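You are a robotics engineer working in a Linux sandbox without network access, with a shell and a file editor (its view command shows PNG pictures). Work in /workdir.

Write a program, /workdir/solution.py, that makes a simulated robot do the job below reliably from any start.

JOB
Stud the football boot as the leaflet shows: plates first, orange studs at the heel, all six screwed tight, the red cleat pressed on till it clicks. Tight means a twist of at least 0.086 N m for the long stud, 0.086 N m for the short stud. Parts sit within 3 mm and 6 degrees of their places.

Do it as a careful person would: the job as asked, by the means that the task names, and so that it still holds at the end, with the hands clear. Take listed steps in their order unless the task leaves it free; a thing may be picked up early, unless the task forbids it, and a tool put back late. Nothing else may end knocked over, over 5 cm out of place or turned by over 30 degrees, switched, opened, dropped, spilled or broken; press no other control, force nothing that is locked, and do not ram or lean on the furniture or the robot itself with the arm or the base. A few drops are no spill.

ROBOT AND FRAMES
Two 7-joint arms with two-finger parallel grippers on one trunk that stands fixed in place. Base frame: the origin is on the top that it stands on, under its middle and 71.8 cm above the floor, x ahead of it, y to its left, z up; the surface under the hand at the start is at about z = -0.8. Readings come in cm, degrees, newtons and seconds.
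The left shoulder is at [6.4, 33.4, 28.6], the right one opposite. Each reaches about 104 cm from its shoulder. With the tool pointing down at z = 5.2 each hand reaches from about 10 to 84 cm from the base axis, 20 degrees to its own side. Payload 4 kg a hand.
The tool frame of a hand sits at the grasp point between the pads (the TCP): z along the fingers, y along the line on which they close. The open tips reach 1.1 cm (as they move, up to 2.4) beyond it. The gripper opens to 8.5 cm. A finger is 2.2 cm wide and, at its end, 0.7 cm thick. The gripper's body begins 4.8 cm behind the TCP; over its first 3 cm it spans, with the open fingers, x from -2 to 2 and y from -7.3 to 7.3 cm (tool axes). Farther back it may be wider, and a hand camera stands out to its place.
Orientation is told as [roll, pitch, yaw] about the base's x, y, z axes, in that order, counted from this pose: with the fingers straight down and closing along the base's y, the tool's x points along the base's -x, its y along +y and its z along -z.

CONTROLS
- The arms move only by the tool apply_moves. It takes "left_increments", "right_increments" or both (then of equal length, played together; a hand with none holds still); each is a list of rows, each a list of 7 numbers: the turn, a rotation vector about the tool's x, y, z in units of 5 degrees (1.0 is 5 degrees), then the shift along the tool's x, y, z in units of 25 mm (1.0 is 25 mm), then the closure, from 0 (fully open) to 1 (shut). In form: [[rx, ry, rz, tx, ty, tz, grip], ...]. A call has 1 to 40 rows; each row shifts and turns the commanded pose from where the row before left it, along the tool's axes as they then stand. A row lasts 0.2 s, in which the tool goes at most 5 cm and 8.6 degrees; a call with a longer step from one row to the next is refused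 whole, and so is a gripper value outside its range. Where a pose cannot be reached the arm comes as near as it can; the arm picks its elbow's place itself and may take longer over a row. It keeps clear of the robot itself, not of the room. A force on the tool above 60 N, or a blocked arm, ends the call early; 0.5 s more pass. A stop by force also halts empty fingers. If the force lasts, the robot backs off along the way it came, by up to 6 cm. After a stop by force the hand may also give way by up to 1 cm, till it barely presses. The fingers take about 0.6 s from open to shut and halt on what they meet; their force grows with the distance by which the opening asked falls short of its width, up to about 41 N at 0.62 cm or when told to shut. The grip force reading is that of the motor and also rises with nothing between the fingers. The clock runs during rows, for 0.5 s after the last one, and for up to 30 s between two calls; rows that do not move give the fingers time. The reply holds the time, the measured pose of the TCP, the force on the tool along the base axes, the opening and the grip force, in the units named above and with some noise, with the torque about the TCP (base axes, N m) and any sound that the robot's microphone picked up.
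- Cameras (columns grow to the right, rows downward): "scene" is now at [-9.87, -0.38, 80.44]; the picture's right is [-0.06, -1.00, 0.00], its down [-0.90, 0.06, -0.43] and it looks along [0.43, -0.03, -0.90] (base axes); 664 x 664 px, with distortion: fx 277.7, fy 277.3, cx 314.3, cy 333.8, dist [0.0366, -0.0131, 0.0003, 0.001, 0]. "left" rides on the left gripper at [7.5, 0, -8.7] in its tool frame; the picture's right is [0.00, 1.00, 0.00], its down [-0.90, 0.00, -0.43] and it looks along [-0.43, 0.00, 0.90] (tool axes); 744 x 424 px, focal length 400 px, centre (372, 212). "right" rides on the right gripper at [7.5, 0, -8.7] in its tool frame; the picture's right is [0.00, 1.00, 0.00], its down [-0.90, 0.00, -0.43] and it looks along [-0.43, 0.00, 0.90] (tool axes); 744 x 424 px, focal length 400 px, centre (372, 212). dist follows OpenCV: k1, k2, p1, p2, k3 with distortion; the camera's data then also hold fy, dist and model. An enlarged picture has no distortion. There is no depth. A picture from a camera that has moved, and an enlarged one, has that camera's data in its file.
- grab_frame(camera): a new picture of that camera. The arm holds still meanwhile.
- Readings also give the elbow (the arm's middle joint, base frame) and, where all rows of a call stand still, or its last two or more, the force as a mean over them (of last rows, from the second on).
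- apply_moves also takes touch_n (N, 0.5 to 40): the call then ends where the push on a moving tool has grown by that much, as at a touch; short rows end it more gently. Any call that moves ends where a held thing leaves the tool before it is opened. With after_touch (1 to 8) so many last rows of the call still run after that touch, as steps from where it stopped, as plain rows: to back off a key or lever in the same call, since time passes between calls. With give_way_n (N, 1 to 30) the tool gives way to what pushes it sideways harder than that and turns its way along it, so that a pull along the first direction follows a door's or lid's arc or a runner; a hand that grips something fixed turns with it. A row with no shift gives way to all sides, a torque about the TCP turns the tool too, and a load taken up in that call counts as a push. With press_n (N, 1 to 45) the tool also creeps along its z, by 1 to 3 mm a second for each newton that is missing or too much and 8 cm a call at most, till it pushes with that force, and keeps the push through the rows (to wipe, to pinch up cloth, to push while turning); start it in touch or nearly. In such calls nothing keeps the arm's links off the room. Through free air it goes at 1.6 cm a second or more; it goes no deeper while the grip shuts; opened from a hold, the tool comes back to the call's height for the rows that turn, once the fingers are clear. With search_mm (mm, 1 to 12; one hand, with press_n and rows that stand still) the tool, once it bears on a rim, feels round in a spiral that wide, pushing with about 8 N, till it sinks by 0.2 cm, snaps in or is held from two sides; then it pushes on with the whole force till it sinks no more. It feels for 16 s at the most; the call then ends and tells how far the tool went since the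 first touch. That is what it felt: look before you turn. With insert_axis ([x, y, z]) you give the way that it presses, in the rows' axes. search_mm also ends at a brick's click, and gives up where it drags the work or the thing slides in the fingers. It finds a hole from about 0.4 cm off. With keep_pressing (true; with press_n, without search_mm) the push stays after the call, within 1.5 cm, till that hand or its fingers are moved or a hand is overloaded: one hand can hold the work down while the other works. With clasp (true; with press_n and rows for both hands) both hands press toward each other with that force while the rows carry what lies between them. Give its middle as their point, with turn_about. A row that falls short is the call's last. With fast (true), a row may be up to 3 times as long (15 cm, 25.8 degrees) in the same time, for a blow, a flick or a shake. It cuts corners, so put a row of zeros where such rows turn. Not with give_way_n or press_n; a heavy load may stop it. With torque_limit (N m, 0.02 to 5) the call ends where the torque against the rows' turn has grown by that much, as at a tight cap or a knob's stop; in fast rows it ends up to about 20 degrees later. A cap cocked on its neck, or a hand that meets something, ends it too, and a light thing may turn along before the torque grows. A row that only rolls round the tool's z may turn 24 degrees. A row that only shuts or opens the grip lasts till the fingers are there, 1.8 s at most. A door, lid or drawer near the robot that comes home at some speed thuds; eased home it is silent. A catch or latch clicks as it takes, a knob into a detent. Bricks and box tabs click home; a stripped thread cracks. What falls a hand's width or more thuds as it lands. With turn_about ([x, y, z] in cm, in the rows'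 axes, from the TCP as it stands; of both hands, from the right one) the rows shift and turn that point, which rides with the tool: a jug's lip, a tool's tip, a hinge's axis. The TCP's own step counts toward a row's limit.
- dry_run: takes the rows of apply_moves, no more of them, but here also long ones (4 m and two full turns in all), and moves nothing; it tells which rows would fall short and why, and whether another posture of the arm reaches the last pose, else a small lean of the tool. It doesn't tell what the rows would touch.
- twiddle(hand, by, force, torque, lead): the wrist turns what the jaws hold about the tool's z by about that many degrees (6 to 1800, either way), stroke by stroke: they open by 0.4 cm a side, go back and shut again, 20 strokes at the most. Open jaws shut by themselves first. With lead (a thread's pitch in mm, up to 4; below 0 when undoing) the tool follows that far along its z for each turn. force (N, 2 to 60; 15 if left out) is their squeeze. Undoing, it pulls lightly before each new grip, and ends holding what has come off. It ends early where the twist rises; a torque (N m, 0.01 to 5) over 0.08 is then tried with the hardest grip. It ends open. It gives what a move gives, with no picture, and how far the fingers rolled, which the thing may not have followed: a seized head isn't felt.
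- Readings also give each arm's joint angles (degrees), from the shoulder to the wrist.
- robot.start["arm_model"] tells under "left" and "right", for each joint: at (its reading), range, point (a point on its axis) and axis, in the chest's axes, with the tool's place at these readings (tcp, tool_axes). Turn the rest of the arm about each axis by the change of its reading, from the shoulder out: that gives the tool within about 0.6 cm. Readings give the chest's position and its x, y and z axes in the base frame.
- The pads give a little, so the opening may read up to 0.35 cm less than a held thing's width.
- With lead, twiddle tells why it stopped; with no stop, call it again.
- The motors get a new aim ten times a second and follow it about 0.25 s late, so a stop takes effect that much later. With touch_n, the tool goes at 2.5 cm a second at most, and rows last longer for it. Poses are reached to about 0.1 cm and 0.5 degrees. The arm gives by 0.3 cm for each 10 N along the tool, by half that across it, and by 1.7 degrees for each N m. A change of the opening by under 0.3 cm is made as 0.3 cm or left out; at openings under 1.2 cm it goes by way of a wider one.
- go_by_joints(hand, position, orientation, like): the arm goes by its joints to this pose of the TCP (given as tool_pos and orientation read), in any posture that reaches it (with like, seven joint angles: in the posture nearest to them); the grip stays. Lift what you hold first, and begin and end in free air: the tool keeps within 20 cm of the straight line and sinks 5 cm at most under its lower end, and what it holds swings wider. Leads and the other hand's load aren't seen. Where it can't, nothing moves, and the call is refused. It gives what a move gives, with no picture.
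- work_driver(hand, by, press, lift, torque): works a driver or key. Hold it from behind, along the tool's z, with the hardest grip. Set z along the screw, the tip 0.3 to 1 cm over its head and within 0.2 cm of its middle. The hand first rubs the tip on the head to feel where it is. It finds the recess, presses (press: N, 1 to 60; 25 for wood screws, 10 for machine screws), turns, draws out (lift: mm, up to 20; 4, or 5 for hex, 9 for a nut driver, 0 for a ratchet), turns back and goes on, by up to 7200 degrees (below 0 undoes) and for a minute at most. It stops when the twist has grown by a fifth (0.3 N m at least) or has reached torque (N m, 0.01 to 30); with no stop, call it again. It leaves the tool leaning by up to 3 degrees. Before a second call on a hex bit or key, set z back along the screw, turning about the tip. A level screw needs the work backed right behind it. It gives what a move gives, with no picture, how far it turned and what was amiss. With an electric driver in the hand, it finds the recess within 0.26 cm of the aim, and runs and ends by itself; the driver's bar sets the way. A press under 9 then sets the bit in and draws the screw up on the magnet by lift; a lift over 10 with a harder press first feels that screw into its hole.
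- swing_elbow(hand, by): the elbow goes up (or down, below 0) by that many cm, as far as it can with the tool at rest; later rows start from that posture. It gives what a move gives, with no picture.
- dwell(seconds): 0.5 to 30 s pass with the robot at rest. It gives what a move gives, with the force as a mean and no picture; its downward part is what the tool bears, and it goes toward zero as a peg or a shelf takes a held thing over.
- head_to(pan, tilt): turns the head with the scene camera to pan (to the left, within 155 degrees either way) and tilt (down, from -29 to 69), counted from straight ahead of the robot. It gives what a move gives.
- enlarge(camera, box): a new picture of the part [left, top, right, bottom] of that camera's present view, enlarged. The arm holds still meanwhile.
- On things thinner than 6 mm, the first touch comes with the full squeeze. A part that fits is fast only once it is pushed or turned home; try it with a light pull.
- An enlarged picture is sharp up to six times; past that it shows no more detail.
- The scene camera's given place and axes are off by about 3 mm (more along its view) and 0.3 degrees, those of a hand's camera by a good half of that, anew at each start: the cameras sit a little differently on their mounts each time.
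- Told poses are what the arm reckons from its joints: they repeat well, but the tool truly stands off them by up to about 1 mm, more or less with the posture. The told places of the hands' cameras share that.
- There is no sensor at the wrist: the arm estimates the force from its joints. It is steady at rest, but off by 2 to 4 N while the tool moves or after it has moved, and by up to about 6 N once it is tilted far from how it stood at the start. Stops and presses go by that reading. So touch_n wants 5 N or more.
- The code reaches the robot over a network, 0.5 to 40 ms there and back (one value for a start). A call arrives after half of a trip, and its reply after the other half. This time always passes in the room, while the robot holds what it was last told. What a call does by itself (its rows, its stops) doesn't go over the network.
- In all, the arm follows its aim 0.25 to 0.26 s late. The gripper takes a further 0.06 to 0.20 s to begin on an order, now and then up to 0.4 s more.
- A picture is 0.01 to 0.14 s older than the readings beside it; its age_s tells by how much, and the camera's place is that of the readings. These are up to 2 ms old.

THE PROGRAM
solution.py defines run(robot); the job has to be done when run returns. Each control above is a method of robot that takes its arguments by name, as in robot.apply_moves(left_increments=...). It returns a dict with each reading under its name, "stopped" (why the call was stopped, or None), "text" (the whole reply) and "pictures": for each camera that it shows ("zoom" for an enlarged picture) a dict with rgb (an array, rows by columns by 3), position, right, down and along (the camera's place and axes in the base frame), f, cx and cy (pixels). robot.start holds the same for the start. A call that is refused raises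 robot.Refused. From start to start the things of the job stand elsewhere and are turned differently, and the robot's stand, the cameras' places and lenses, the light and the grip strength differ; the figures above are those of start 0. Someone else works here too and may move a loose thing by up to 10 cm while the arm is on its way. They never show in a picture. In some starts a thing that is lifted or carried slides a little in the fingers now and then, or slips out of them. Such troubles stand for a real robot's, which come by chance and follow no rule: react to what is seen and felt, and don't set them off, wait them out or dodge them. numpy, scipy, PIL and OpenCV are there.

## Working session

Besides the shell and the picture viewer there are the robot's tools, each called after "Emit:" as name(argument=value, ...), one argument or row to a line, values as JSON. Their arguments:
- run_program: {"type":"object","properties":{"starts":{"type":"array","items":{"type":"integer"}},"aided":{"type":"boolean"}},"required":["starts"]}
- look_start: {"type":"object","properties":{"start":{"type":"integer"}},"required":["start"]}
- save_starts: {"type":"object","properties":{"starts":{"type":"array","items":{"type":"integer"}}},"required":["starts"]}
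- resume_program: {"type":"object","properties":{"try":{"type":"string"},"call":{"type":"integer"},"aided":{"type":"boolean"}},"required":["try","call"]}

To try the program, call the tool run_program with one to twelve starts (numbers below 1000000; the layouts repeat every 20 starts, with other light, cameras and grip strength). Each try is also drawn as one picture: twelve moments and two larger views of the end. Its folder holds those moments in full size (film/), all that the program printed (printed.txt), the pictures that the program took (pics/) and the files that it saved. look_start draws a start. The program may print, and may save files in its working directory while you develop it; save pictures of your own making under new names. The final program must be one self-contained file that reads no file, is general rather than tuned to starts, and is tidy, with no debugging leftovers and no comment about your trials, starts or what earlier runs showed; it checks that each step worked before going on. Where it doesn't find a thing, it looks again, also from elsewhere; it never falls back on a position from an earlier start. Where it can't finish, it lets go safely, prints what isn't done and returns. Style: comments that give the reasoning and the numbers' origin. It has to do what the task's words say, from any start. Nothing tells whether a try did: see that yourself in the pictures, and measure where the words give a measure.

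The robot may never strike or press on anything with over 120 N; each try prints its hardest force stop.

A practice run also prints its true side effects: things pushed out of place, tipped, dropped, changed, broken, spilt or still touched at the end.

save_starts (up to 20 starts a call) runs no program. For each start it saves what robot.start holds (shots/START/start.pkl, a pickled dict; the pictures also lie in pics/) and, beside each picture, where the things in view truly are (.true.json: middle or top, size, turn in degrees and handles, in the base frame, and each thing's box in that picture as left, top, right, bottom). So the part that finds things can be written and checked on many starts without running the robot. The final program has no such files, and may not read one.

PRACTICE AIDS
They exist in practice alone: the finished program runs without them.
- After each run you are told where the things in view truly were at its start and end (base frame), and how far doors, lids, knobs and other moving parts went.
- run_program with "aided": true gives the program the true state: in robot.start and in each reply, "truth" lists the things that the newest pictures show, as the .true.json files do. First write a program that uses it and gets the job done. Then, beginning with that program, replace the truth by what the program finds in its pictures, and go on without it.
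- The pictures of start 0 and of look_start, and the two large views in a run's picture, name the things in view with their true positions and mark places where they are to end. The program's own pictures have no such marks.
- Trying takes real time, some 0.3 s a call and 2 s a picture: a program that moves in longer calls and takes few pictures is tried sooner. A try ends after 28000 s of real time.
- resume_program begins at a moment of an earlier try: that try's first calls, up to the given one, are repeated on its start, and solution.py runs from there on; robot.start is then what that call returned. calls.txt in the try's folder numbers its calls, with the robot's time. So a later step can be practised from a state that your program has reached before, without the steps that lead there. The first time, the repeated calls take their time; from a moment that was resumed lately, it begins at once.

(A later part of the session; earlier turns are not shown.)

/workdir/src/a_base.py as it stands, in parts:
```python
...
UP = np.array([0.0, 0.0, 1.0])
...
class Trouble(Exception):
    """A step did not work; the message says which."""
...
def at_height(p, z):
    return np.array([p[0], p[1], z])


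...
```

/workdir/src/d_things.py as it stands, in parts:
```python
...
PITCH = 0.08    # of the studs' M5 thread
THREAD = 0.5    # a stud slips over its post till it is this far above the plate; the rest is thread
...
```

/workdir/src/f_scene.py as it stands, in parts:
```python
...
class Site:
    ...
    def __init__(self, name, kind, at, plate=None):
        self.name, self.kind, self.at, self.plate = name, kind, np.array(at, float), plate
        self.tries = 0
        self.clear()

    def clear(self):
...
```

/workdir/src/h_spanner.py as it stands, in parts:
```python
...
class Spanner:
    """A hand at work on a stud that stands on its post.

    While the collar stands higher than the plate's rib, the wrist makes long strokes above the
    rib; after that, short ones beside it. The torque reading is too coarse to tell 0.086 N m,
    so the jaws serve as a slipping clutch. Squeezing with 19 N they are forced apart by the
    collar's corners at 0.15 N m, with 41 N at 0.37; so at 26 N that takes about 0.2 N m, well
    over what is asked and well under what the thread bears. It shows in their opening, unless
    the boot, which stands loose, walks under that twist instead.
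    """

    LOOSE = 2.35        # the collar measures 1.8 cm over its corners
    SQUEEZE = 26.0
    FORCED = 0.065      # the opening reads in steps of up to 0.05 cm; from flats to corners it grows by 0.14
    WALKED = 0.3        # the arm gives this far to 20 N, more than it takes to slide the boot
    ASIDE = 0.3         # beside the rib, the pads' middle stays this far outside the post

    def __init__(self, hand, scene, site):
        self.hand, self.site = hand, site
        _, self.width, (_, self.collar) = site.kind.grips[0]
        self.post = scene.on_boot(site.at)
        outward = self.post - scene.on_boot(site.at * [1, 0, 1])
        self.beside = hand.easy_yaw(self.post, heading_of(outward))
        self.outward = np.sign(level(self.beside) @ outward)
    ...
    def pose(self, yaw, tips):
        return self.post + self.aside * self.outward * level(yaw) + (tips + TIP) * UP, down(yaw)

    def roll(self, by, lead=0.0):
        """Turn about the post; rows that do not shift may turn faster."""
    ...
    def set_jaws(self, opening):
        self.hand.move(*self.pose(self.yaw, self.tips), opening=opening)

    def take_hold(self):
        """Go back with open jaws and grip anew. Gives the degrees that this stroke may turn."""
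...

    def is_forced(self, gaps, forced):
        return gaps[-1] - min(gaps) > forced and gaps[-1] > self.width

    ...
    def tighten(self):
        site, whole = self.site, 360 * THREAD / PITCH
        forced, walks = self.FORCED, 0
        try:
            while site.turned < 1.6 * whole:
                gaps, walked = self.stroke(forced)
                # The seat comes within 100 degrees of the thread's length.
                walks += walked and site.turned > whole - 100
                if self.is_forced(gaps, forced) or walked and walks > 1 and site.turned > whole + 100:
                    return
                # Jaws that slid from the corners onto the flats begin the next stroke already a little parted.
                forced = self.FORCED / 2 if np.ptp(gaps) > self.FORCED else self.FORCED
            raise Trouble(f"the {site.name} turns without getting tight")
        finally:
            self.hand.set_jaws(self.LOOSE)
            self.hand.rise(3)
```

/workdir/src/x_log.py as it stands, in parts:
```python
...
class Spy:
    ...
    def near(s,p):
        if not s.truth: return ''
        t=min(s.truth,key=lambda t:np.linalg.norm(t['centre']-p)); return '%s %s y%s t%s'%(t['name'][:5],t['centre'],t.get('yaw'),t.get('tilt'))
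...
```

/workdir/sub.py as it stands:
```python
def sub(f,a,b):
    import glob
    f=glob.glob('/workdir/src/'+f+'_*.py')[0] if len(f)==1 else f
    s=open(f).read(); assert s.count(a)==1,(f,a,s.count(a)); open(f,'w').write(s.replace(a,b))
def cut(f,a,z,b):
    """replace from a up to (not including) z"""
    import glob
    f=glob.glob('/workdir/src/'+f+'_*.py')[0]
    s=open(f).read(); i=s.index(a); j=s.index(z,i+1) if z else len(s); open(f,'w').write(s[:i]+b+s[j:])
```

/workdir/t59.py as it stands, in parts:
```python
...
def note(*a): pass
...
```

Emit:
resume_program(
  try="034_start301",
  call=1457,
  aided=true,
)

```text
start 301: the program ran to its end; ended at 2655 s after 42 calls; force stops 0; side effects: none; picture: runs/044_start301/film.png
truly, at the start (base frame, cm): football boot middle [23.5, 3.1, 7.9], turned -85.0 degrees; black stud plate middle [26.3, 21.7, 2.4], turned -88.0 degrees; blue stud plate middle [31.1, 29.9, 2.4], turned -88.0 degrees; green stud plate middle [21.1, 29.5, 2.4], turned -88.0 degrees; long stud middle [27.6, -34.8, 0.9], turned -16.0 degrees; long stud middle [34.1, -14.6, 1.7], turned -85.0 degrees; short stud middle [23.0, -18.9, 1.4], turned -18.0 degrees; short stud middle [38.5, -31.7, 0.7], turned 170.0 degrees; short stud middle [25.4, -13.6, 1.4], turned 153.0 degrees; short stud middle [28.6, -21.1, 1.4], turned -85.0 degrees; centre cleat middle [33.5, -23.3, 1.5], turned -170.0 degrees; football boot leaflet middle [51.6, -24.3, 13.1], turned -88.0 degrees; right insole middle [58.7, 20.3, 0.5], turned 11.0 degrees; left insole middle [58.1, 21.1, 0.1], turned 13.0 degrees; boot stud board middle [28.6, -21.1, 0.3], turned -85.0 degrees; yellow toothbrush middle [50.7, 29.9, 0.6], turned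 20.0 degrees
truly, at the end (base frame, cm): football boot middle [22.3, 4.7, 7.9], turned -90.0 degrees; black stud plate middle [22.3, 13.4, 15.4], turned -90.0 degrees; blue stud plate middle [22.2, 1.5, 15.4], turned -90.0 degrees; green stud plate middle [22.4, -4.1, 15.4], turned -89.0 degrees; long stud middle [24.3, 13.5, 16.2], turned -31.0 degrees; long stud middle [20.4, 13.5, 16.2], turned 44.0 degrees; short stud middle [25.0, 1.5, 16.0], turned -59.0 degrees; short stud middle [24.4, -4.1, 16.0], turned 19.0 degrees; short stud middle [20.2, -4.1, 16.0], turned 112.0 degrees; short stud middle [19.6, 1.5, 16.0], turned -123.0 degrees; centre cleat middle [22.3, 5.9, 15.7], turned 175.0 degrees; stud plate board middle [26.2, 25.7, 0.9], turned -88.0 degrees; sticker middle [34.0, 7.0, -0.1], turned -76.0 degrees; lamp head middle [62.1, 48.9, 34.2], turned to 0.1 degrees (shut 0.0, open 30.0); lamp switch middle [67.0, 51.4, 41.5], turned to 60.0 degrees (shut 0.0, open 60.0); black tin lid middle [15.7, 41.0, 1.5], turned -105.0 degrees
truly, parts that move: lamp head turns from 0 (shut) to 30 (open) degrees: 0.1 at the start, 0.1 to 0.1 on the way, 0.1 at the end; lamp switch turns from 0 (shut) to 60 (open) degrees: 60 at the start, 60 to 60 on the way, 60 at the end
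site 4 [21.1, 9.8, 16.2]
{'by': -120, 'force': 30, 'lead': -0.8} 251 17 [20.9 10.2 16.3] [15.3, 17.3] ['stops so far: 1, the hardest at 60 N', 'fingers rolled: -120.0', 'strokes: 3']
{'by': 360, 'lead': 0.8, 'torque': 0.1} 97 15 [20.9 10.4 16.2] [15.2, 17.2] ['stops so far: 1, the hardest at 60 N', 'fingers rolled: 100.0', 'strokes: 3', 'stopped: the twist at the wrist rose to the torque asked for']
{'by': 360, 'lead': 0.8, 'torque': 0.15} 13 13 [20.8 10.7 16.2] [15.2, 17.2] ['stops so far: 1, the hardest at 60 N', 'fingers rolled: 23.0', 'strokes: 2', 'stopped: the twist at the wrist rose to the torque asked for']
{'by': 360, 'lead': 0.8, 'torque': 0.25} 24 15 [20.6 11.4 16.2] [15.2, 17.2] ['stops so far: 1, the hardest at 60 N', 'fingers rolled: 56.0', 'strokes: 2', 'stopped: the twist at the wrist rose to the torque asked for']
{'by': 360, 'lead': 0.8, 'torque': 0.4} 119 34 [20.5 12.4 16.2] [15.2, 17.2] ['stops so far: 1, the hardest at 60 N', 'fingers rolled: 298.0', 'strokes: 3', 'stopped: the grip shut on nothing']
{'by': 360, 'lead': 0.8, 'torque': 0.8} 48 23 [20.4 13.5 16.2] [15.2, 17.2] ['stops so far: 1, the hardest at 60 N', 'fingers rolled: 360.0', 'strokes: 3']
clock 2655.3 real 301 cpu 1
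```

```bash
cd /workdir && cp -r src old/src_044 && cat sub.py && python - <<'E'
from sub import *
sub('h','''    over what is asked and well under what the thread bears. It shows in their opening, unless
    the boot, which stands loose, walks under that twist instead.
''','''    over what is asked and under what the thread bears. It shows in their opening.

    The boot stands loose and creeps over the table while a seated stud is twisted. So the
    hand goes with it between strokes, and twists no longer than it takes to be sure.
''')
sub('h','''    WALKED = 0.3        # the arm gives this far to 20 N, more than it takes to slide the boot
''','''    DRAGGED = 0.5       # pulled this far off its aim, the arm bears about 10 N
''')
cut('h','    def is_forced(self, gaps, forced):','        finally:','''    def is_forced(self, gaps):
        return gaps[-1] - min(gaps) > self.FORCED and gaps[-1] > self.width

    def drift(self):
        """How far the stud holds the hand off its aim."""
        return at_height(self.hand.p - self.hand.aim_p, 0)

    def stroke(self):
        """One stroke. Tells whether it ended with the jaws forced apart."""
        hand, site = self.hand, self.site
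        span = self.take_hold()
        # From two thirds of a turn before the seat on, read the opening every 11 degrees.
        steps = round(span / 11.3) if (site.to_go / PITCH - 2 / 3) * 360 < span else 1
        gaps = [hand.gap]
        for _ in range(steps):
            site.turned += span / steps
            self.roll(-span / steps, PITCH * (site.to_go > 0))
            gaps.append(hand.gap)
            if self.is_forced(gaps) or np.linalg.norm(self.drift()) > self.DRAGGED:
                break
        note("stroke", round(site.turned), gaps, hand.squeeze, hand.p - self.pose(self.yaw, self.tips)[0], hand.force, hand.robot.near(self.post + UP))  #DEV
        # Up to 0.15 cm is the arm's own friction.
        if np.linalg.norm(self.drift()) > 0.15:
            self.post = self.post + 0.8 * self.drift()
            site.crept += np.linalg.norm(self.drift())
        # The squeeze grows by 41 N over 0.62 cm.
        self.shut -= 0.5 * (self.SQUEEZE - hand.squeeze) * 0.62 / 41
        self.set_jaws(self.LOOSE)
        return self.is_forced(gaps)

    def tighten(self):
        site, forced = self.site, 0
        try:
            # Strokes lose a few degrees each, so allow for more than the thread's length.
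            while site.turned < 1.6 * 360 * THREAD / PITCH and site.crept < 3:
                forced = forced + 1 if self.stroke() else 0
                # Half a turn or more before the seat is due, once may be a mere hitch.
                if forced > (site.to_go > PITCH / 2):
                    return
            raise Trouble(f"the {site.name} does not get tight")
''')
sub('f','''        self.tries = 0
''','''        self.tries = 0
        self.crept = 0.0        # how far the boot has crept while this stud was twisted
''')
E
sed -n 70,125p src/h_spanner.py
```

```text
def sub(f,a,b):
    import glob
    f=glob.glob('/workdir/src/'+f+'_*.py')[0] if len(f)==1 else f
    s=open(f).read(); assert s.count(a)==1,(f,a,s.count(a)); open(f,'w').write(s.replace(a,b))
def cut(f,a,z,b):
    """replace from a up to (not including) z"""
    import glob
    f=glob.glob('/workdir/src/'+f+'_*.py')[0]
    s=open(f).read(); i=s.index(a); j=s.index(z,i+1) if z else len(s); open(f,'w').write(s[:i]+b+s[j:])
        self.roll(middle + swing - self.yaw)
        hand.trim()
        self.set_jaws(self.shut)
        if not hand.holds(self.width):
            raise Trouble(f"the {self.site.name} is not between the fingers")
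        return 2 * swing

    def is_forced(self, gaps):
        return gaps[-1] - min(gaps) > self.FORCED and gaps[-1] > self.width

    def drift(self):
        """How far the stud holds the hand off its aim."""
        return at_height(self.hand.p - self.hand.aim_p, 0)

    def stroke(self):
        """One stroke. Tells whether it ended with the jaws forced apart."""
        hand, site = self.hand, self.site
        span = self.take_hold()
        # From two thirds of a turn before the seat on, read the opening every 11 degrees.
        steps = round(span / 11.3) if (site.to_go / PITCH - 2 / 3) * 360 < span else 1
        gaps = [hand.gap]
        for _ in range(steps):
            site.turned += span / steps
            self.roll(-span / steps, PITCH * (site.to_go > 0))
            gaps.append(hand.gap)
            if self.is_forced(gaps) or np.linalg.norm(self.drift()) > self.DRAGGED:
                break
        note("stroke", round(site.turned), gaps, hand.squeeze, hand.p - self.pose(self.yaw, self.tips)[0], hand.force, hand.robot.near(self.post + UP))  #DEV
        # Up to 0.15 cm is the arm's own friction.
        if np.linalg.norm(self.drift()) > 0.15:
            self.post = self.post + 0.8 * self.drift()
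            site.crept += np.linalg.norm(self.drift())
        # The squeeze grows by 41 N over 0.62 cm.
        self.shut -= 0.5 * (self.SQUEEZE - hand.squeeze) * 0.62 / 41
        self.set_jaws(self.LOOSE)
        return self.is_forced(gaps)

    def tighten(self):
        site, forced = self.site, 0
        try:
            # Strokes lose a few degrees each, so allow for more than the thread's length.
            while site.turned < 1.6 * 360 * THREAD / PITCH and site.crept < 3:
                forced = forced + 1 if self.stroke() else 0
                # Half a turn or more before the seat is due, once may be a mere hitch.
                if forced > (site.to_go > PITCH / 2):
                    return
            raise Trouble(f"the {site.name} does not get tight")
        finally:
            self.hand.set_jaws(self.LOOSE)
            self.hand.rise(3)
```

```bash
cd /workdir && ls && cat build.sh && wc -l src/* && cat src/h_spanner.py
```

```text
build.sh
cal.pkl
cal2.pkl
dev.py
e1.py
e10.py
e11.py
e12.py
e13.py
e14.py
e15.py
e16.py
e17.py
e18.py
e19.py
e2.py
e3.py
e4.py
e5.py
e6.py
e7.py
e8.py
e9.py
ends.py
ex.py
gr.py
hist.py
lint.py
mt.py
near.pkl
near.py
nt.sh
o1.txt
o2.txt
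old
pics
plates.pkl
pv.py
res0.13.pkl
res0.pkl
runs
shots
sk.py
slides.py
soleedge.npy
solution.py
src
st.py
start0
sub.py
t13.py
t14.py
t15.py
t16.py
t17.py
t20.py
t21.py
t22.py
t23.py
t24.py
t25.py
t26.py
t27.py
t28.py
t29.py
t30.py
t31.py
t32.py
t33.py
t34.py
t35.py
t36.py
t37.py
t38.py
t39.py
t40.py
t41.py
t42.py
t43.py
t44.py
t45.py
t46.py
t47.py
t48.py
t49.py
t50.py
t51.py
t52.py
t53.py
t54.py
t55.py
t56.py
t57.py
t58.py
t59.py
t60.py
t61.py
t62.py
t63.py
t64.py
t65.py
t7.py
t9.py
tb.sh
tq.py
tr.sh
v1.py
v2.py
x1.py
x2.py
x3.py
x4.py
#!/bin/bash
# build.sh dev [extra python]  |  build.sh final
cd /workdir
if [ "$1" = final ]; then cat src/[a-w]_*.py | grep -v '#DEV$' > solution.py
else (cat src/[a-w]_*.py src/x_log.py; echo "STOP=-1; SKIP=()"; echo "$2") > solution.py; fi
python -c "exec(open('solution.py').read())" && wc -l solution.py
   150 src/a_base.py
   286 src/b_fit.py
   263 src/c_hand.py
   116 src/d_things.py
   222 src/e_parts.py
   280 src/f_scene.py
   291 src/g_plan.py
   119 src/h_spanner.py
   501 src/j_job.py
    36 src/x_collect.py
    65 src/x_log.py
  2329 total


# ---------------------------------------------------------------- screwing

class Spanner:
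    """A hand at work on a stud that stands on its post.

    While the collar stands higher than the plate's rib, the wrist makes long strokes above the
    rib; after that, short ones beside it. The torque reading is too coarse to tell 0.086 N m,
    so the jaws serve as a slipping clutch. Squeezing with 19 N they are forced apart by the
    collar's corners at 0.15 N m, with 41 N at 0.37; so at 26 N that takes about 0.2 N m, well
    over what is asked and under what the thread bears. It shows in their opening.

    The boot stands loose and creeps over the table while a seated stud is twisted. So the
    hand goes with it between strokes, and twists no longer than it takes to be sure.
    """

    LOOSE = 2.35        # the collar measures 1.8 cm over its corners
    SQUEEZE = 26.0
    FORCED = 0.065      # the opening reads in steps of up to 0.05 cm; from flats to corners it grows by 0.14
    DRAGGED = 0.5       # pulled this far off its aim, the arm bears about 10 N
    ASIDE = 0.3         # beside the rib, the pads' middle stays this far outside the post

    def __init__(self, hand, scene, site):
        self.hand, self.site = hand, site
        _, self.width, (_, self.collar) = site.kind.grips[0]
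        self.post = scene.on_boot(site.at)
        outward = self.post - scene.on_boot(site.at * [1, 0, 1])
        self.beside = hand.easy_yaw(self.post, heading_of(outward))
        self.outward = np.sign(level(self.beside) @ outward)
        self.middle = self.yaw = hand.easy_yaw(self.post)
        self.tips, self.aside, self.shut = 3.0, 0.0, self.width - 0.45
        # How far the open fingers can swing before a pad's corner comes within 0.2 cm of the rib.
        corner = np.array([1.1 - self.ASIDE, self.LOOSE / 2 + 0.7])
        share = (site.plate.half - 0.4 - 0.2) / np.linalg.norm(corner)
        self.swing = 67.5 if share > 1 else np.degrees(np.arcsin(share) - np.arctan2(*corner))

    def pose(self, yaw, tips):
        return self.post + self.aside * self.outward * level(yaw) + (tips + TIP) * UP, down(yaw)

    def roll(self, by, lead=0.0):
        """Turn about the post; rows that do not shift may turn faster."""
        count = int(abs(by) / (7.9 if self.aside else 11.3)) + 1
        poses = [(*self.pose(self.yaw + angle, self.tips + lead * angle / 360), self.hand.opening)
                 for angle in by * np.r_[np.arange(1, count + 1) / count, 1]]
        self.yaw, self.tips = self.yaw + by, self.tips + lead * by / 360
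        if self.hand.play(poses):
            raise Trouble(f"turning the {self.site.name} was stopped")

    def shift(self, tips, aside):
        self.tips, self.aside = tips, aside
        self.hand.move(*self.pose(self.yaw, tips), step=0.4)

    def set_jaws(self, opening):
        self.hand.move(*self.pose(self.yaw, self.tips), opening=opening)

    def take_hold(self):
        """Go back with open jaws and grip anew. Gives the degrees that this stroke may turn."""
        hand, to_go = self.hand, self.site.to_go
        over_rib = RIB_HEIGHT - PLATE_THICKNESS + 0.06 + min(to_go, 0.05)
        # With less than 0.28 cm of the collar between them, the tips slip off.
        if to_go + self.collar - over_rib > 0.28:
            self.shift(over_rib, 0.0)
            middle, swing = self.middle, 135
        else:
            if not self.aside:
                self.roll(self.beside - self.yaw)
            self.shift(to_go + 0.2, self.ASIDE)
            middle, swing = self.beside, self.swing
        self.roll(middle + swing - self.yaw)
        hand.trim()
        self.set_jaws(self.shut)
        if not hand.holds(self.width):
            raise Trouble(f"the {self.site.name} is not between the fingers")
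        return 2 * swing

    def is_forced(self, gaps):
        return gaps[-1] - min(gaps) > self.FORCED and gaps[-1] > self.width

    def drift(self):
        """How far the stud holds the hand off its aim."""
        return at_height(self.hand.p - self.hand.aim_p, 0)

    def stroke(self):
        """One stroke. Tells whether it ended with the jaws forced apart."""
        hand, site = self.hand, self.site
        span = self.take_hold()
        # From two thirds of a turn before the seat on, read the opening every 11 degrees.
        steps = round(span / 11.3) if (site.to_go / PITCH - 2 / 3) * 360 < span else 1
        gaps = [hand.gap]
        for _ in range(steps):
            site.turned += span / steps
            self.roll(-span / steps, PITCH * (site.to_go > 0))
            gaps.append(hand.gap)
            if self.is_forced(gaps) or np.linalg.norm(self.drift()) > self.DRAGGED:
                break
        note("stroke", round(site.turned), gaps, hand.squeeze, hand.p - self.pose(self.yaw, self.tips)[0], hand.force, hand.robot.near(self.post + UP))  #DEV
        # Up to 0.15 cm is the arm's own friction.
        if np.linalg.norm(self.drift()) > 0.15:
            self.post = self.post + 0.8 * self.drift()
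            site.crept += np.linalg.norm(self.drift())
        # The squeeze grows by 41 N over 0.62 cm.
        self.shut -= 0.5 * (self.SQUEEZE - hand.squeeze) * 0.62 / 41
        self.set_jaws(self.LOOSE)
        return self.is_forced(gaps)

    def tighten(self):
        site, forced = self.site, 0
        try:
            # Strokes lose a few degrees each, so allow for more than the thread's length.
            while site.turned < 1.6 * 360 * THREAD / PITCH and site.crept < 3:
                forced = forced + 1 if self.stroke() else 0
                # Half a turn or more before the seat is due, once may be a mere hitch.
                if forced > (site.to_go > PITCH / 2):
                    return
            raise Trouble(f"the {site.name} does not get tight")
        finally:
            self.hand.set_jaws(self.LOOSE)
            self.hand.rise(3)
```

```bash
cd /workdir && cat src/j_job.py
```

```text
# ---------------------------------------------------------------- the job

HOVER = 2.8     # drawn back this far along the fingers, a part does not hide its post from the hand's camera


class Job:
    def __init__(self, robot):
        self.robot = robot
        self.hands = [Hand(robot, "right"), Hand(robot, "left")]
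        self.scene = Scene(robot)
        self.grasp = None       # the grasp in force, if a hand holds a part
        self.failed = []        # the grasps that did not work
        self.troubles = Trouble, robot.Refused

    # ------------------------------------------------------------ getting about

    def park(self, but=None):
        for hand in sorted(self.hands, key=lambda hand: hand.aim_p[2]):
            if hand is not but:
                hand.park()

    def go(self, hand, p, R, way=UP):
        """Go to a pose from above. The way across is the lowest clear one, so nothing can fall far."""
        self.park(but=hand)
        obstacles = self.scene.obstacles()
        posture = hand.chain.posture(p, R)
        for z in (9, OVER_BOOT, 25, 28, CRUISE):
            z = max(z, p[2], min(hand.aim_p[2], CRUISE))
            start, end = above(hand.aim_p, max(z, hand.aim_p[2]), hand.way), above(p, z, way)
            goal = hand.chain.lifted(posture, p, R, z, way)
            if goal is not None and obstacles.is_clear(hand.route(start, end, R, goal)):
                break
        else:
            # The way round by the parking place leads over everything.
            if not self.grasp:
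                hand.park()
        hand.travel(end, R, goal)
        if p[2] < SOLE_HEIGHT:
            # Down among the things on the table, not all of which are known, the hand goes by feel.
            if z > OVER_BOOT:
                hand.move(above(p, OVER_BOOT, way), R)
            hand.way = way
            hand.move(p, R, step=0.5, touch_n=15)
        elif np.linalg.norm(hand.aim_p - p) > 0.2:
            hand.move(p, R)
        if np.linalg.norm(hand.p - p) > 0.6:
            raise Trouble(f"the {hand.name} hand was stopped on its way")

    def survey(self):
        self.park()
        self.scene.survey()

    # ------------------------------------------------------------ the boot

    def find_boot(self, hand):
        scene = self.scene
        middle = scene.boot[:3]
        self.go(hand, *looking_at(middle, hand.easy_yaw(middle, scene.boot[3] + 90), CRUISE + 3))
        if not scene.find(hand.look(), SOLE, range(0, 360, 3), 0.5):
            raise Trouble("the boot is not where it was")

    def touch(self, hand, point, opening, above):
        """The height at which the finger tips meet something within `above` cm of a point on the boot."""
        R = down(hand.easy_yaw(point, self.scene.boot[3] + 90))
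        self.go(hand, point + (TIP + above + 2) * UP, R)
        hand.set_jaws(opening)
        hand.move(point + (TIP + above) * UP, R)
        if not hand.feel(2 * above):
            raise Trouble("the fingers met nothing")
        return hand.p[2] - TIP

    def calibrate(self, hand):
        """Feel the sole's height, and learn how the hand's camera truly sits on its mount.

        The posts must come out at the same places from three sides and from higher up.
        """
        TAG[0] = "cal"  #DEV
        scene = self.scene
        self.find_boot(hand)
        hand.sole = self.touch(hand, scene.on_boot(ARCH), 1.3, above=1.3)
        scene.set_sole(hand.sole)
        hand.rise(5)
        hand.set_jaws(WIDE_OPEN)
        pins = Shape(scene.pins(), spacing=0.08)
        marks = np.array([pin.mean(0) for pin in pins.solids])
        views, seen = [], []
        for side, height in ((0, 28), (-100, 10), (0, 10), (100, 10)):
            middle = scene.on_boot(marks.mean(0))
            self.go(hand, *looking_at(middle, hand.easy_yaw(middle) + side, hand.sole + height))
            view = hand.look(middle, 16)
            # As yet the camera may show the boot up to 1.5 cm too near or too far.
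            x, share = max((scene.sight_boot(view, lift, 0.5) for lift in np.linspace(-1.5, 1.5, 7)),
                           key=lambda sight: sight[1])
            note("pin", x, x - scene.boot, share)  #DEV
            if share < 0.4:
                raise Trouble("the boot's posts are not to be made out")
            views.append(view)
            seen.append(view.project(marks @ turn(UP, x[3]).T + x[:3]))
            scene.places[SOLE] = np.r_[x[:2], hand.sole, x[3]]

        def locate(x, view):
            R, eye = view.corrected(x[4:])
            return R.T @ turn(UP, x[3]), R.T @ (x[:3] - eye)

        def misses(x):
            out = [view.pixels(placed([marks], *locate(x, view))[0]) - pixels for view, pixels in zip(views, seen)]
            return np.r_[np.ravel(out), (x - told) / spread]

        # The mount is off by about 0.2 cm, more along the view, and 0.2 degrees.
        told, spread = np.r_[scene.boot, np.zeros(6)], np.array([1, 1, FIXED, 3, 0.2, 0.2, 0.7, 0.2, 0.2, 0.2])
        x = least_squares(misses, told).x
        for shape in (Shape(SOLE.solids[:2] + pins.solids), pins):
            x, shares = fit_edges([(view, shape, locate) for view in views], x, spread, [0.1, 0.07, 0.06, 0.06])
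        note("cal", hand.name, x, shares)  #DEV
        if not shares.min() > 0.35:
            raise Trouble("the pictures of the boot do not agree")
        scene.places[SOLE], hand.mount = x[:4], x[4:]
        hand.white = scene.white_in(views[0])

    def prepare(self):
        scene = self.scene
        self.survey()
        by_head, view = scene.boot[:3], scene.views[0]
        for hand in self.hands:
            if not hand.mount.any():
                self.calibrate(hand)
        error = scene.boot[:3] - view.on_level(view.project(by_head), scene.boot[2])
        note("head error", error, scene.white, [h.white for h in self.hands])  #DEV
        if np.linalg.norm(error) < 2:
            scene.mount[:3] += error @ view.R

    # ------------------------------------------------------------ fetching a part

    def viewpoints(self, hand, spot):
        """Two poses, best at right angles, from which the hand's camera sees a spot; or none."""
        obstacles, poses = self.scene.obstacles(), {}
        for yaw in range(0, 360, 20):
            p, R = looking_at(spot, yaw, CRUISE)
            if obstacles.in_sight(spot, p + R @ CAMERA) and min(obstacles.room(p, R, WIDE_OPEN)) > 4:
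                q = hand.chain.posture(p, R)
                if q is not None and min(arm.reach(p) for arm in self.hands) > 19:
                    poses[yaw] = p, R, strain(hand, q)
        pair = min(((a, b) for a, b in itertools.combinations(poses, 2) if abs(wrap(a - b)) >= 40), default=(),
                   key=lambda ab: abs(abs(wrap(ab[0] - ab[1])) - 90) / 40 + poses[ab[0]][2] + poses[ab[1]][2])
        return [poses[yaw][:2] for yaw in pair]

    def measure(self, kind, spot):
        """Look at a spot from two sides. Gives the part there, or None, and the views."""
        for hand in nearer_first(self.hands, spot):
            views = []
            for pose in self.viewpoints(hand, spot):
                self.go(hand, *pose)
                if hand.opening < WIDE_OPEN:
                    hand.set_jaws(WIDE_OPEN)
                views.append(hand.look(spot, 5 + 2 * kind.radius))
            if views:
                return (measure_plate if isinstance(kind, Plate) else measure_round)(views, kind, spot), views
        return None, []

    def spots_to_try(self, kind):
        """Spots where the head saw the kind's colour; then those seen by a hand, from all round the boot."""
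        scene = self.scene
        yield from scene.likely_spots(kind)[:4]
        for offset in ([12, 0, 0], [0, -22, 0], [0, 22, 0], [-12, 0, 0], [0, -44, 0], [0, 44, 0]):
            at = at_height(scene.boot, scene.table) + offset
            hand = nearer_first(self.hands, at)[0]
            self.go(hand, *looking_at(at, hand.easy_yaw(at), CRUISE))
            hand.set_jaws(WIDE_OPEN)
            scene.spot_parts(hand.look())
            yield from scene.likely_spots(kind)[:3]

    def examine(self, kind, spot):
        """Measure what is at a spot and note it in the scene. Gives the part there, or None, and the views."""
        scene = self.scene
        TAG[0] = "measure " + kind.name  #DEV
        part, views = self.measure(kind, spot)
        # The edge of the boot's black stand can pass for the black plate.
        if part is None or distance(scene.obstacles().large, [part.middle])[0] < 0.4:
            scene.false.append((kind, spot))
            scene.loose = [item for item in scene.loose if item[1] is not spot]
            return None, views
        part = scene.grounded(part)
        scene.single_out(spot, part)
        return part, views

    def find_part(self, kind):
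        TAG[0] = "survey"  #DEV
        self.survey()
        note("loose", [(k.name[:5], *np.round(s, 1).tolist()) for k, s in self.scene.loose])  #DEV
        for spot in self.spots_to_try(kind):
            part, views = self.examine(kind, spot)
            if part:
                return part, views
        self.scene.false = [item for item in self.scene.false if item[0] is not kind]
        raise Trouble(f"no loose {kind.name} is to be seen")

    def tool_over(self, hand, site, grasp):
        """The tool's axes for putting a part on its site."""
        heading = self.scene.boot[3]
        if isinstance(site.kind, Plate):
            heading += 180 * (grasp.frame[:, 0] @ level(heading) < 0)
        else:
            # Closing along the boot keeps the fingers off the plate's rib.
            heading = hand.easy_yaw(self.scene.on_boot(site.at), heading + 90)
        return turn(UP, heading) @ grasp.hold.R

    def pick(self, grasp, views):
        """Close on the part and lift it. Gives the part in the tool's frame."""
        hand, part, kind = grasp.hand, grasp.part, grasp.part.kind
        TAG[0] = "pick " + kind.name  #DEV
        self.park(but=hand)
        hand.set_jaws(grasp.opening)
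        self.go(hand, grasp.p + 4 * grasp.way, grasp.R, grasp.way)
        # A last look from near: someone may have moved the part meanwhile.
        lean = FIXED if part.tilt < 0.01 else 2
        near = hand.look(part.middle, 4 + 2 * kind.radius)
        now, share = fit_part(views + [near], part, [0.2, 0.2, 0.2, lean, lean, 5], [0.2, 0.12, 0.07, 0.07])
        note("near", now.middle, now.middle - part.middle, share, colour_share(near, now))  #DEV
        if share < 0.13 or colour_share(near, now) < 0.3:
            raise Trouble(f"the {kind.name} is no longer where it was")
        now = self.scene.grounded(now).shifted((hand.sole - self.scene.boot[2]) * UP)
        p = grasp.p + now.middle - part.middle
        hand.settle(p + (kind.height + 0.3) * hand.way, grasp.R)
        # Where the fingers have been stopped short before, a shallower hold has to do.
        short = 0.45 if self.scene.setbacks(part.middle) else 0.25
        if hand.feel(hand.p[2] - p[2], step=0.15) and hand.p[2] - p[2] > short:
            raise Trouble(f"the fingers met something beside the {kind.name}")
        hand.set_jaws(0.0)
        note("closed", hand.p - p, hand.gap)  #DEV
        if isinstance(kind, Lump):
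            grasp.width = max(hand.gap, 1.0)
        if not hand.holds(grasp.width):
            hand.set_jaws(grasp.opening)
            raise Trouble(f"the fingers missed the {kind.name}")
        # The closing jaws have squared the part up and centred it between them.
        held = Part(kind, grasp.hold.R.T, hand.R.T @ (now.t - hand.p) * [1, 0, 1])
        self.grasp = grasp
        # The parts weigh next to nothing: one that pulls back is caught on the boot.
        if hand.move(hand.aim_p + 1.5 * hand.way, step=0.25, touch_n=12):
            self.let_go(0.65)
            raise Trouble(f"the {kind.name} is stuck")
        return held

    def set_down(self):
        """Lower the held part till it touches, however it has shifted in the fingers, and let go."""
        grasp, hand = self.grasp, self.grasp.hand
        p, R, way = grasp.release
        if not hand.is_empty():
            self.go(hand, p + 1.5 * way, R, way)
        if not hand.is_empty() and hand.feel(1.6, step=0.08):
            hand.rise(0.05)
        note("set down", hand.p - p, hand.gap)  #DEV
        self.let_go(1.5)
        hand.rise(3, step=1.0)

    def let_go(self, play):
        self.grasp.hand.set_jaws(self.grasp.width + play)
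        self.grasp = None

    def liking(self, site, obstacles, hand, grasp):
        """Marks against a grasp that is like one that failed, or that would strain the arm over the site."""
        mark = sum(4 * (abs(other.R[:, 1] @ grasp.R[:, 1]) > 0.9) + 3 * (other.R[:, 2] @ grasp.R[:, 2] > 0.97)
                   for other in self.failed if np.linalg.norm(other.part.middle - grasp.part.middle) < 1.5)
        if not grasp.hold.direct:
            return -mark
        p, R = self.scene.on_boot(site.at) + (TIP + 1) * UP, self.tool_over(hand, site, grasp)
        room = min(obstacles.room(p + height * UP, R, grasp.opening)[1] for height in (4, 10))
        q = obstacles.posture(hand, p, R) if room > 1.5 else None
        return -np.inf if q is None else -mark - strain(hand, q)

    def push(self, hand, p, R, way, shift):
        """Put the shut fingers down behind a part and push it along, till it meets something at the latest."""
        note("push", hand.name, p, R[:, 2], way, shift)  #DEV
        hand.set_jaws(0.0)
        self.go(hand, p + 1.5 * way, R, way)
        if hand.feel(1.7, step=0.08):
            hand.rise(0.05)
        hand.move(hand.aim_p + shift, step=0.25, touch_n=12)
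        note("pushed", hand.p - p)  #DEV
        hand.rise(3, step=1.0)

    def make_room(self, part, planner):
        """Push away a part that cannot be got, in another way each time.

        The first time, and where no push seems possible, see from near what really lies around it.
        """
        pushes = list(itertools.islice(planner.pushes(part), self.scene.setbacks(part.middle)))
        if pushes:
            return self.push(*pushes[-1])
        for kind, spot in list(self.scene.loose):
            if np.linalg.norm(spot - part.middle) < 7 + kind.radius:
                self.examine(kind, spot)

    def fetch(self, site):
        """Take a part for the site in a direct hold; one that has fallen over is stood up first."""
        kind, scene = site.kind, self.scene
        for _ in range(6):
            part, views = self.find_part(kind)
            obstacles = scene.obstacles()
            planner = Planner(scene, self.hands, functools.partial(self.liking, site, obstacles))
            grasp = planner.plan(part) or planner.plan(part.as_lump())
            grasp and note("grasp", grasp.hand.name, grasp.p, grasp.R[:, 2], grasp.R[:, 0], grasp.worth, grasp.opening, {k: v for k, v in vars(grasp.hold).items() if k not in ("R", "grip")}, obstacles.way_in(grasp.p, grasp.R, grasp.opening), grasp.release and (grasp.release[0], grasp.release[1][:, 2]))  #DEV
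            try:
                if grasp is None or scene.setbacks(part.middle) == 3:
                    self.make_room(part, planner)
                    raise Trouble(f"the fingers cannot get at the {kind.name}")
                held = self.pick(grasp, views)
            except Trouble:
                scene.awkward.append(part.middle)
                self.failed += [grasp] if grasp else []
                raise
            if grasp.hold.direct:
                return held
            self.set_down()
        raise Trouble(f"the {kind.name} does not stay upright")

    # ------------------------------------------------------------ putting it on

    def line_up(self, site, held):
        """Hover over the site and see in one picture how the part sits in the fingers and where the posts are.

        Gives the tool's pose that would have the part seated, the part in the tool's frame, and its colour_share.
        """
        scene, grasp, hand, kind = self.scene, self.grasp, self.grasp.hand, site.kind
        TAG[0] = "hover " + kind.name  #DEV

        def seated():
            R = self.tool_over(hand, site, grasp)
            return scene.on_boot(site.at) - R @ held.t, R

        for _ in range(4):
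            p, R = seated()
            if hand.holds(grasp.width):
                self.go(hand, p + (POST_HEIGHT - site.at[2]) * UP - HOVER * R[:, 2], R)
            if not hand.holds(grasp.width):
                raise Trouble(f"the {kind.name} has slipped in the fingers")
            view = hand.look(scene.on_boot(site.at) + 1.5 * UP, 10)
            guess = held.moved(hand.R, hand.p)
            part = fit_held(view, guess, hand.R)
            held, share = part.moved(hand.R.T, -hand.R.T @ hand.p), colour_share(view, part)
            note("in hand", hand.R.T @ (part.t - guess.t), part.middle, share, hand.gap, self.robot.near(part.middle))  #DEV
            view.paint(view.free, part.solids, 0, 0.1 * view.scale(part.t))
            if not scene.pin_boot(view, hand.sole):
                self.find_boot(hand)
            elif np.linalg.norm(seated()[0] - p) < 0.5:
                return *seated(), held, share
        raise Trouble("the boot's posts are not to be made out")

    def put_on(self, site, held):
        """Lower the part over its posts or peg as far as it goes by itself, and let go."""
        grasp, hand, kind = self.grasp, self.grasp.hand, site.kind
        top = (PEG_HEIGHT if kind is CLEAT else POST_HEIGHT) - site.at[2]
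        rest = THREAD if site.plate else BEAD if kind is CLEAT else 0
        p, R, held, share = self.line_up(site, held)

        def is_straight():
            """A stud that has met the post's rim may tip over in the fingers; its cone then hides its colour."""
            part = held.moved(hand.R, hand.p)
            view = hand.look(part.middle, 10)
            note("straight", share, colour_share(view, fit_held(view, part, hand.R)))  #DEV
            return colour_share(view, fit_held(view, part, hand.R)) > 0.55 * share

        # The hole finds the post from 1.2 mm off. Along the pads, where pictures tell least, a new try aims anew.
        nudge = (0, -0.09, 0.09)[site.tries % 3] * level(heading_of(R[:, 0]))
        site.tries += 1
        hand.settle(p + nudge + (top + 0.3) * UP, R)
        note("settled", (hand.p - p) @ turn(UP, heading_of(R[:, 0])))  #DEV
        hand.feel(0.7)
        note("touch", (hand.p - p) @ turn(UP, heading_of(R[:, 0])), self.robot.near(p - 2 * UP))  #DEV
        if not (hand.p[2] - p[2] < top - 0.05 and hand.is_caught() and is_straight()):
            # Should the part have taken after all, it would lift the boot: so it is drawn back by feel.
            if not hand.feel(-1.0) and hand.holds(grasp.width):
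                raise Trouble(f"the {kind.name} did not go on")
        if hand.p[2] - p[2] > rest + 0.1:
            hand.feel(hand.p[2] - p[2] - rest + 0.15)
        note("down", hand.p - p, self.robot.near(p - 2 * UP))  #DEV
        self.let_go(0.65)
        site.filled = True
        hand.rise(2.5, step=1.0)

    def is_on(self, hand, site):
        """Look whether the part is at its site, and where the boot now is."""
        scene = self.scene
        TAG[0] = "check " + site.kind.name  #DEV
        for _ in range(2):
            at = scene.on_boot(site.at)
            self.go(hand, *looking_at(at, hand.easy_yaw(at, scene.boot[3] + 90), at[2] + 10))
            hand.set_jaws(WIDE_OPEN)
            view = hand.look(at, 14)
            whole = view.free.copy()
            view.paint(view.free, site.part.moved(*scene.pose(SOLE)).solids, 0, 0.3 * view.scale(at))
            if scene.pin_boot(view, hand.sole):
                break
            self.find_boot(hand)
        else:
            raise Trouble("the boot is not to be made out from near")
        view.free, guess = whole, site.part.moved(*scene.pose(SOLE))
        part, share = fit_part([view], guess, [0.3, 0.3, FIXED, FIXED, FIXED, 20 if site.plate else 3],
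                               [0.3, 0.2, 0.1, 0.07])
        note("is on", part.t - guess.t, share, colour_share(view, part), self.robot.near(part.middle))  #DEV
        return np.linalg.norm(part.t - guess.t) < 0.3 and share > 0.3 and colour_share(view, part) > 0.25

    def confirm(self, hand, site):
        if not self.is_on(hand, site):
            site.clear()
            raise Trouble(f"the {site.name} is not in its place")

    def top_of(self, site):
        return self.scene.on_boot(site.at) + site.kind.height * UP

    def press_home(self, hand, site):
        """Push on the cleat's top with the shut fingers; push fits take up to 45 N."""
        self.touch(hand, self.top_of(site), 0.0, above=0.8)
        for force in (25, 45, 45):
            if not any(arm.clicked for arm in self.hands):
                hand.press(force)
        hand.rise(3)
        if not any(arm.clicked for arm in self.hands):
            raise Trouble("the cleat did not click")

    def check_seat(self, hand, site):
        """Feel whether the part is right down; at worst it would stand 1 cm higher, on top of the posts."""
        excess = self.touch(hand, self.top_of(site), 0.0, above=1.2) - self.top_of(site)[2]
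        note("height", excess)  #DEV
        hand.rise(3)
        if excess > 0.2:
            site.fast, site.filled = False, not isinstance(site.kind, Plate)
            raise Trouble(f"the {site.name} stands {10 * excess:.1f} mm too high")

    def fit(self, site):
        hand = self.hands[0]
        if not site.filled:
            held = self.fetch(site)
            hand = self.grasp.hand
            for arm in self.hands:
                arm.clicked = False
            self.put_on(site, held)
        self.confirm(hand, site)
        if site.plate and not site.fast:
            hand.set_jaws(Spanner.LOOSE)
            post = self.scene.on_boot(site.at)
            self.go(hand, post + (TIP + 3) * UP, down(hand.easy_yaw(post)))
            Spanner(hand, self.scene, site).tighten()
            site.fast = True
            self.confirm(hand, site)
        if site.kind is CLEAT and not site.fast:
            self.press_home(hand, site)
            site.fast = True
        self.check_seat(hand, site)
        site.done = True

    def make_safe(self):
        """Put down whatever is still held: where it came from, or else on what is under it."""
        for _ in range(3):
            if self.grasp:
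                with contextlib.suppress(*self.troubles):
                    self.grasp.hand.rise(3)
                    self.set_down()
        if self.grasp:
            self.grasp.hand.feel(self.grasp.hand.p[2] - TIP - self.scene.table, step=0.08)
            self.let_go(1.5)

    # ------------------------------------------------------------ the whole job

    def persist(self, step, *arguments):
        """Try a step several times. Gives None once it has worked, else what went wrong last."""
        for _ in range(5):
            try:
                self.make_safe()
                return step(*arguments)
            except self.troubles as trouble:
                reason = str(trouble)
                print("T:", re.sub("the |fingers|plate|out of|is to be seen|where it was", "", reason[:150]), end=";")  #DEV
                note("TROUBLE", reason)  #DEV
        return reason

    def run(self):
        sites = self.scene.sites
        unprepared = self.persist(self.prepare)
        reasons = dict.fromkeys(sites, unprepared or "its plate is missing")
        plates = {site.kind: site for site in sites if isinstance(site.kind, Plate)}
        for _, step in itertools.groupby(sites, lambda site: type(site.kind)):
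            # Each step gets a second round, since taking one part away may have made room at another.
            for site in list(step) * 2:
                if sites.index(site) in SKIP or 0 <= STOP < sites.index(site): continue  #DEV
                if not (unprepared or site.done or site.plate and not plates[site.plate].done):
                    note("SITE", site.name)  #DEV
                    reasons[site] = self.persist(self.fit, site)
        unparked = self.persist(self.park)
        for site in sites:
            if sites.index(site) in SKIP or 0 <= STOP < sites.index(site): continue  #DEV
            if not site.done:
                print(f"Not done: the {site.name} ({reasons[site]}).")
        if unparked:
            print(f"Not done: taking the hands away ({unparked}).")


def run(robot):
    Job(robot).run()
```

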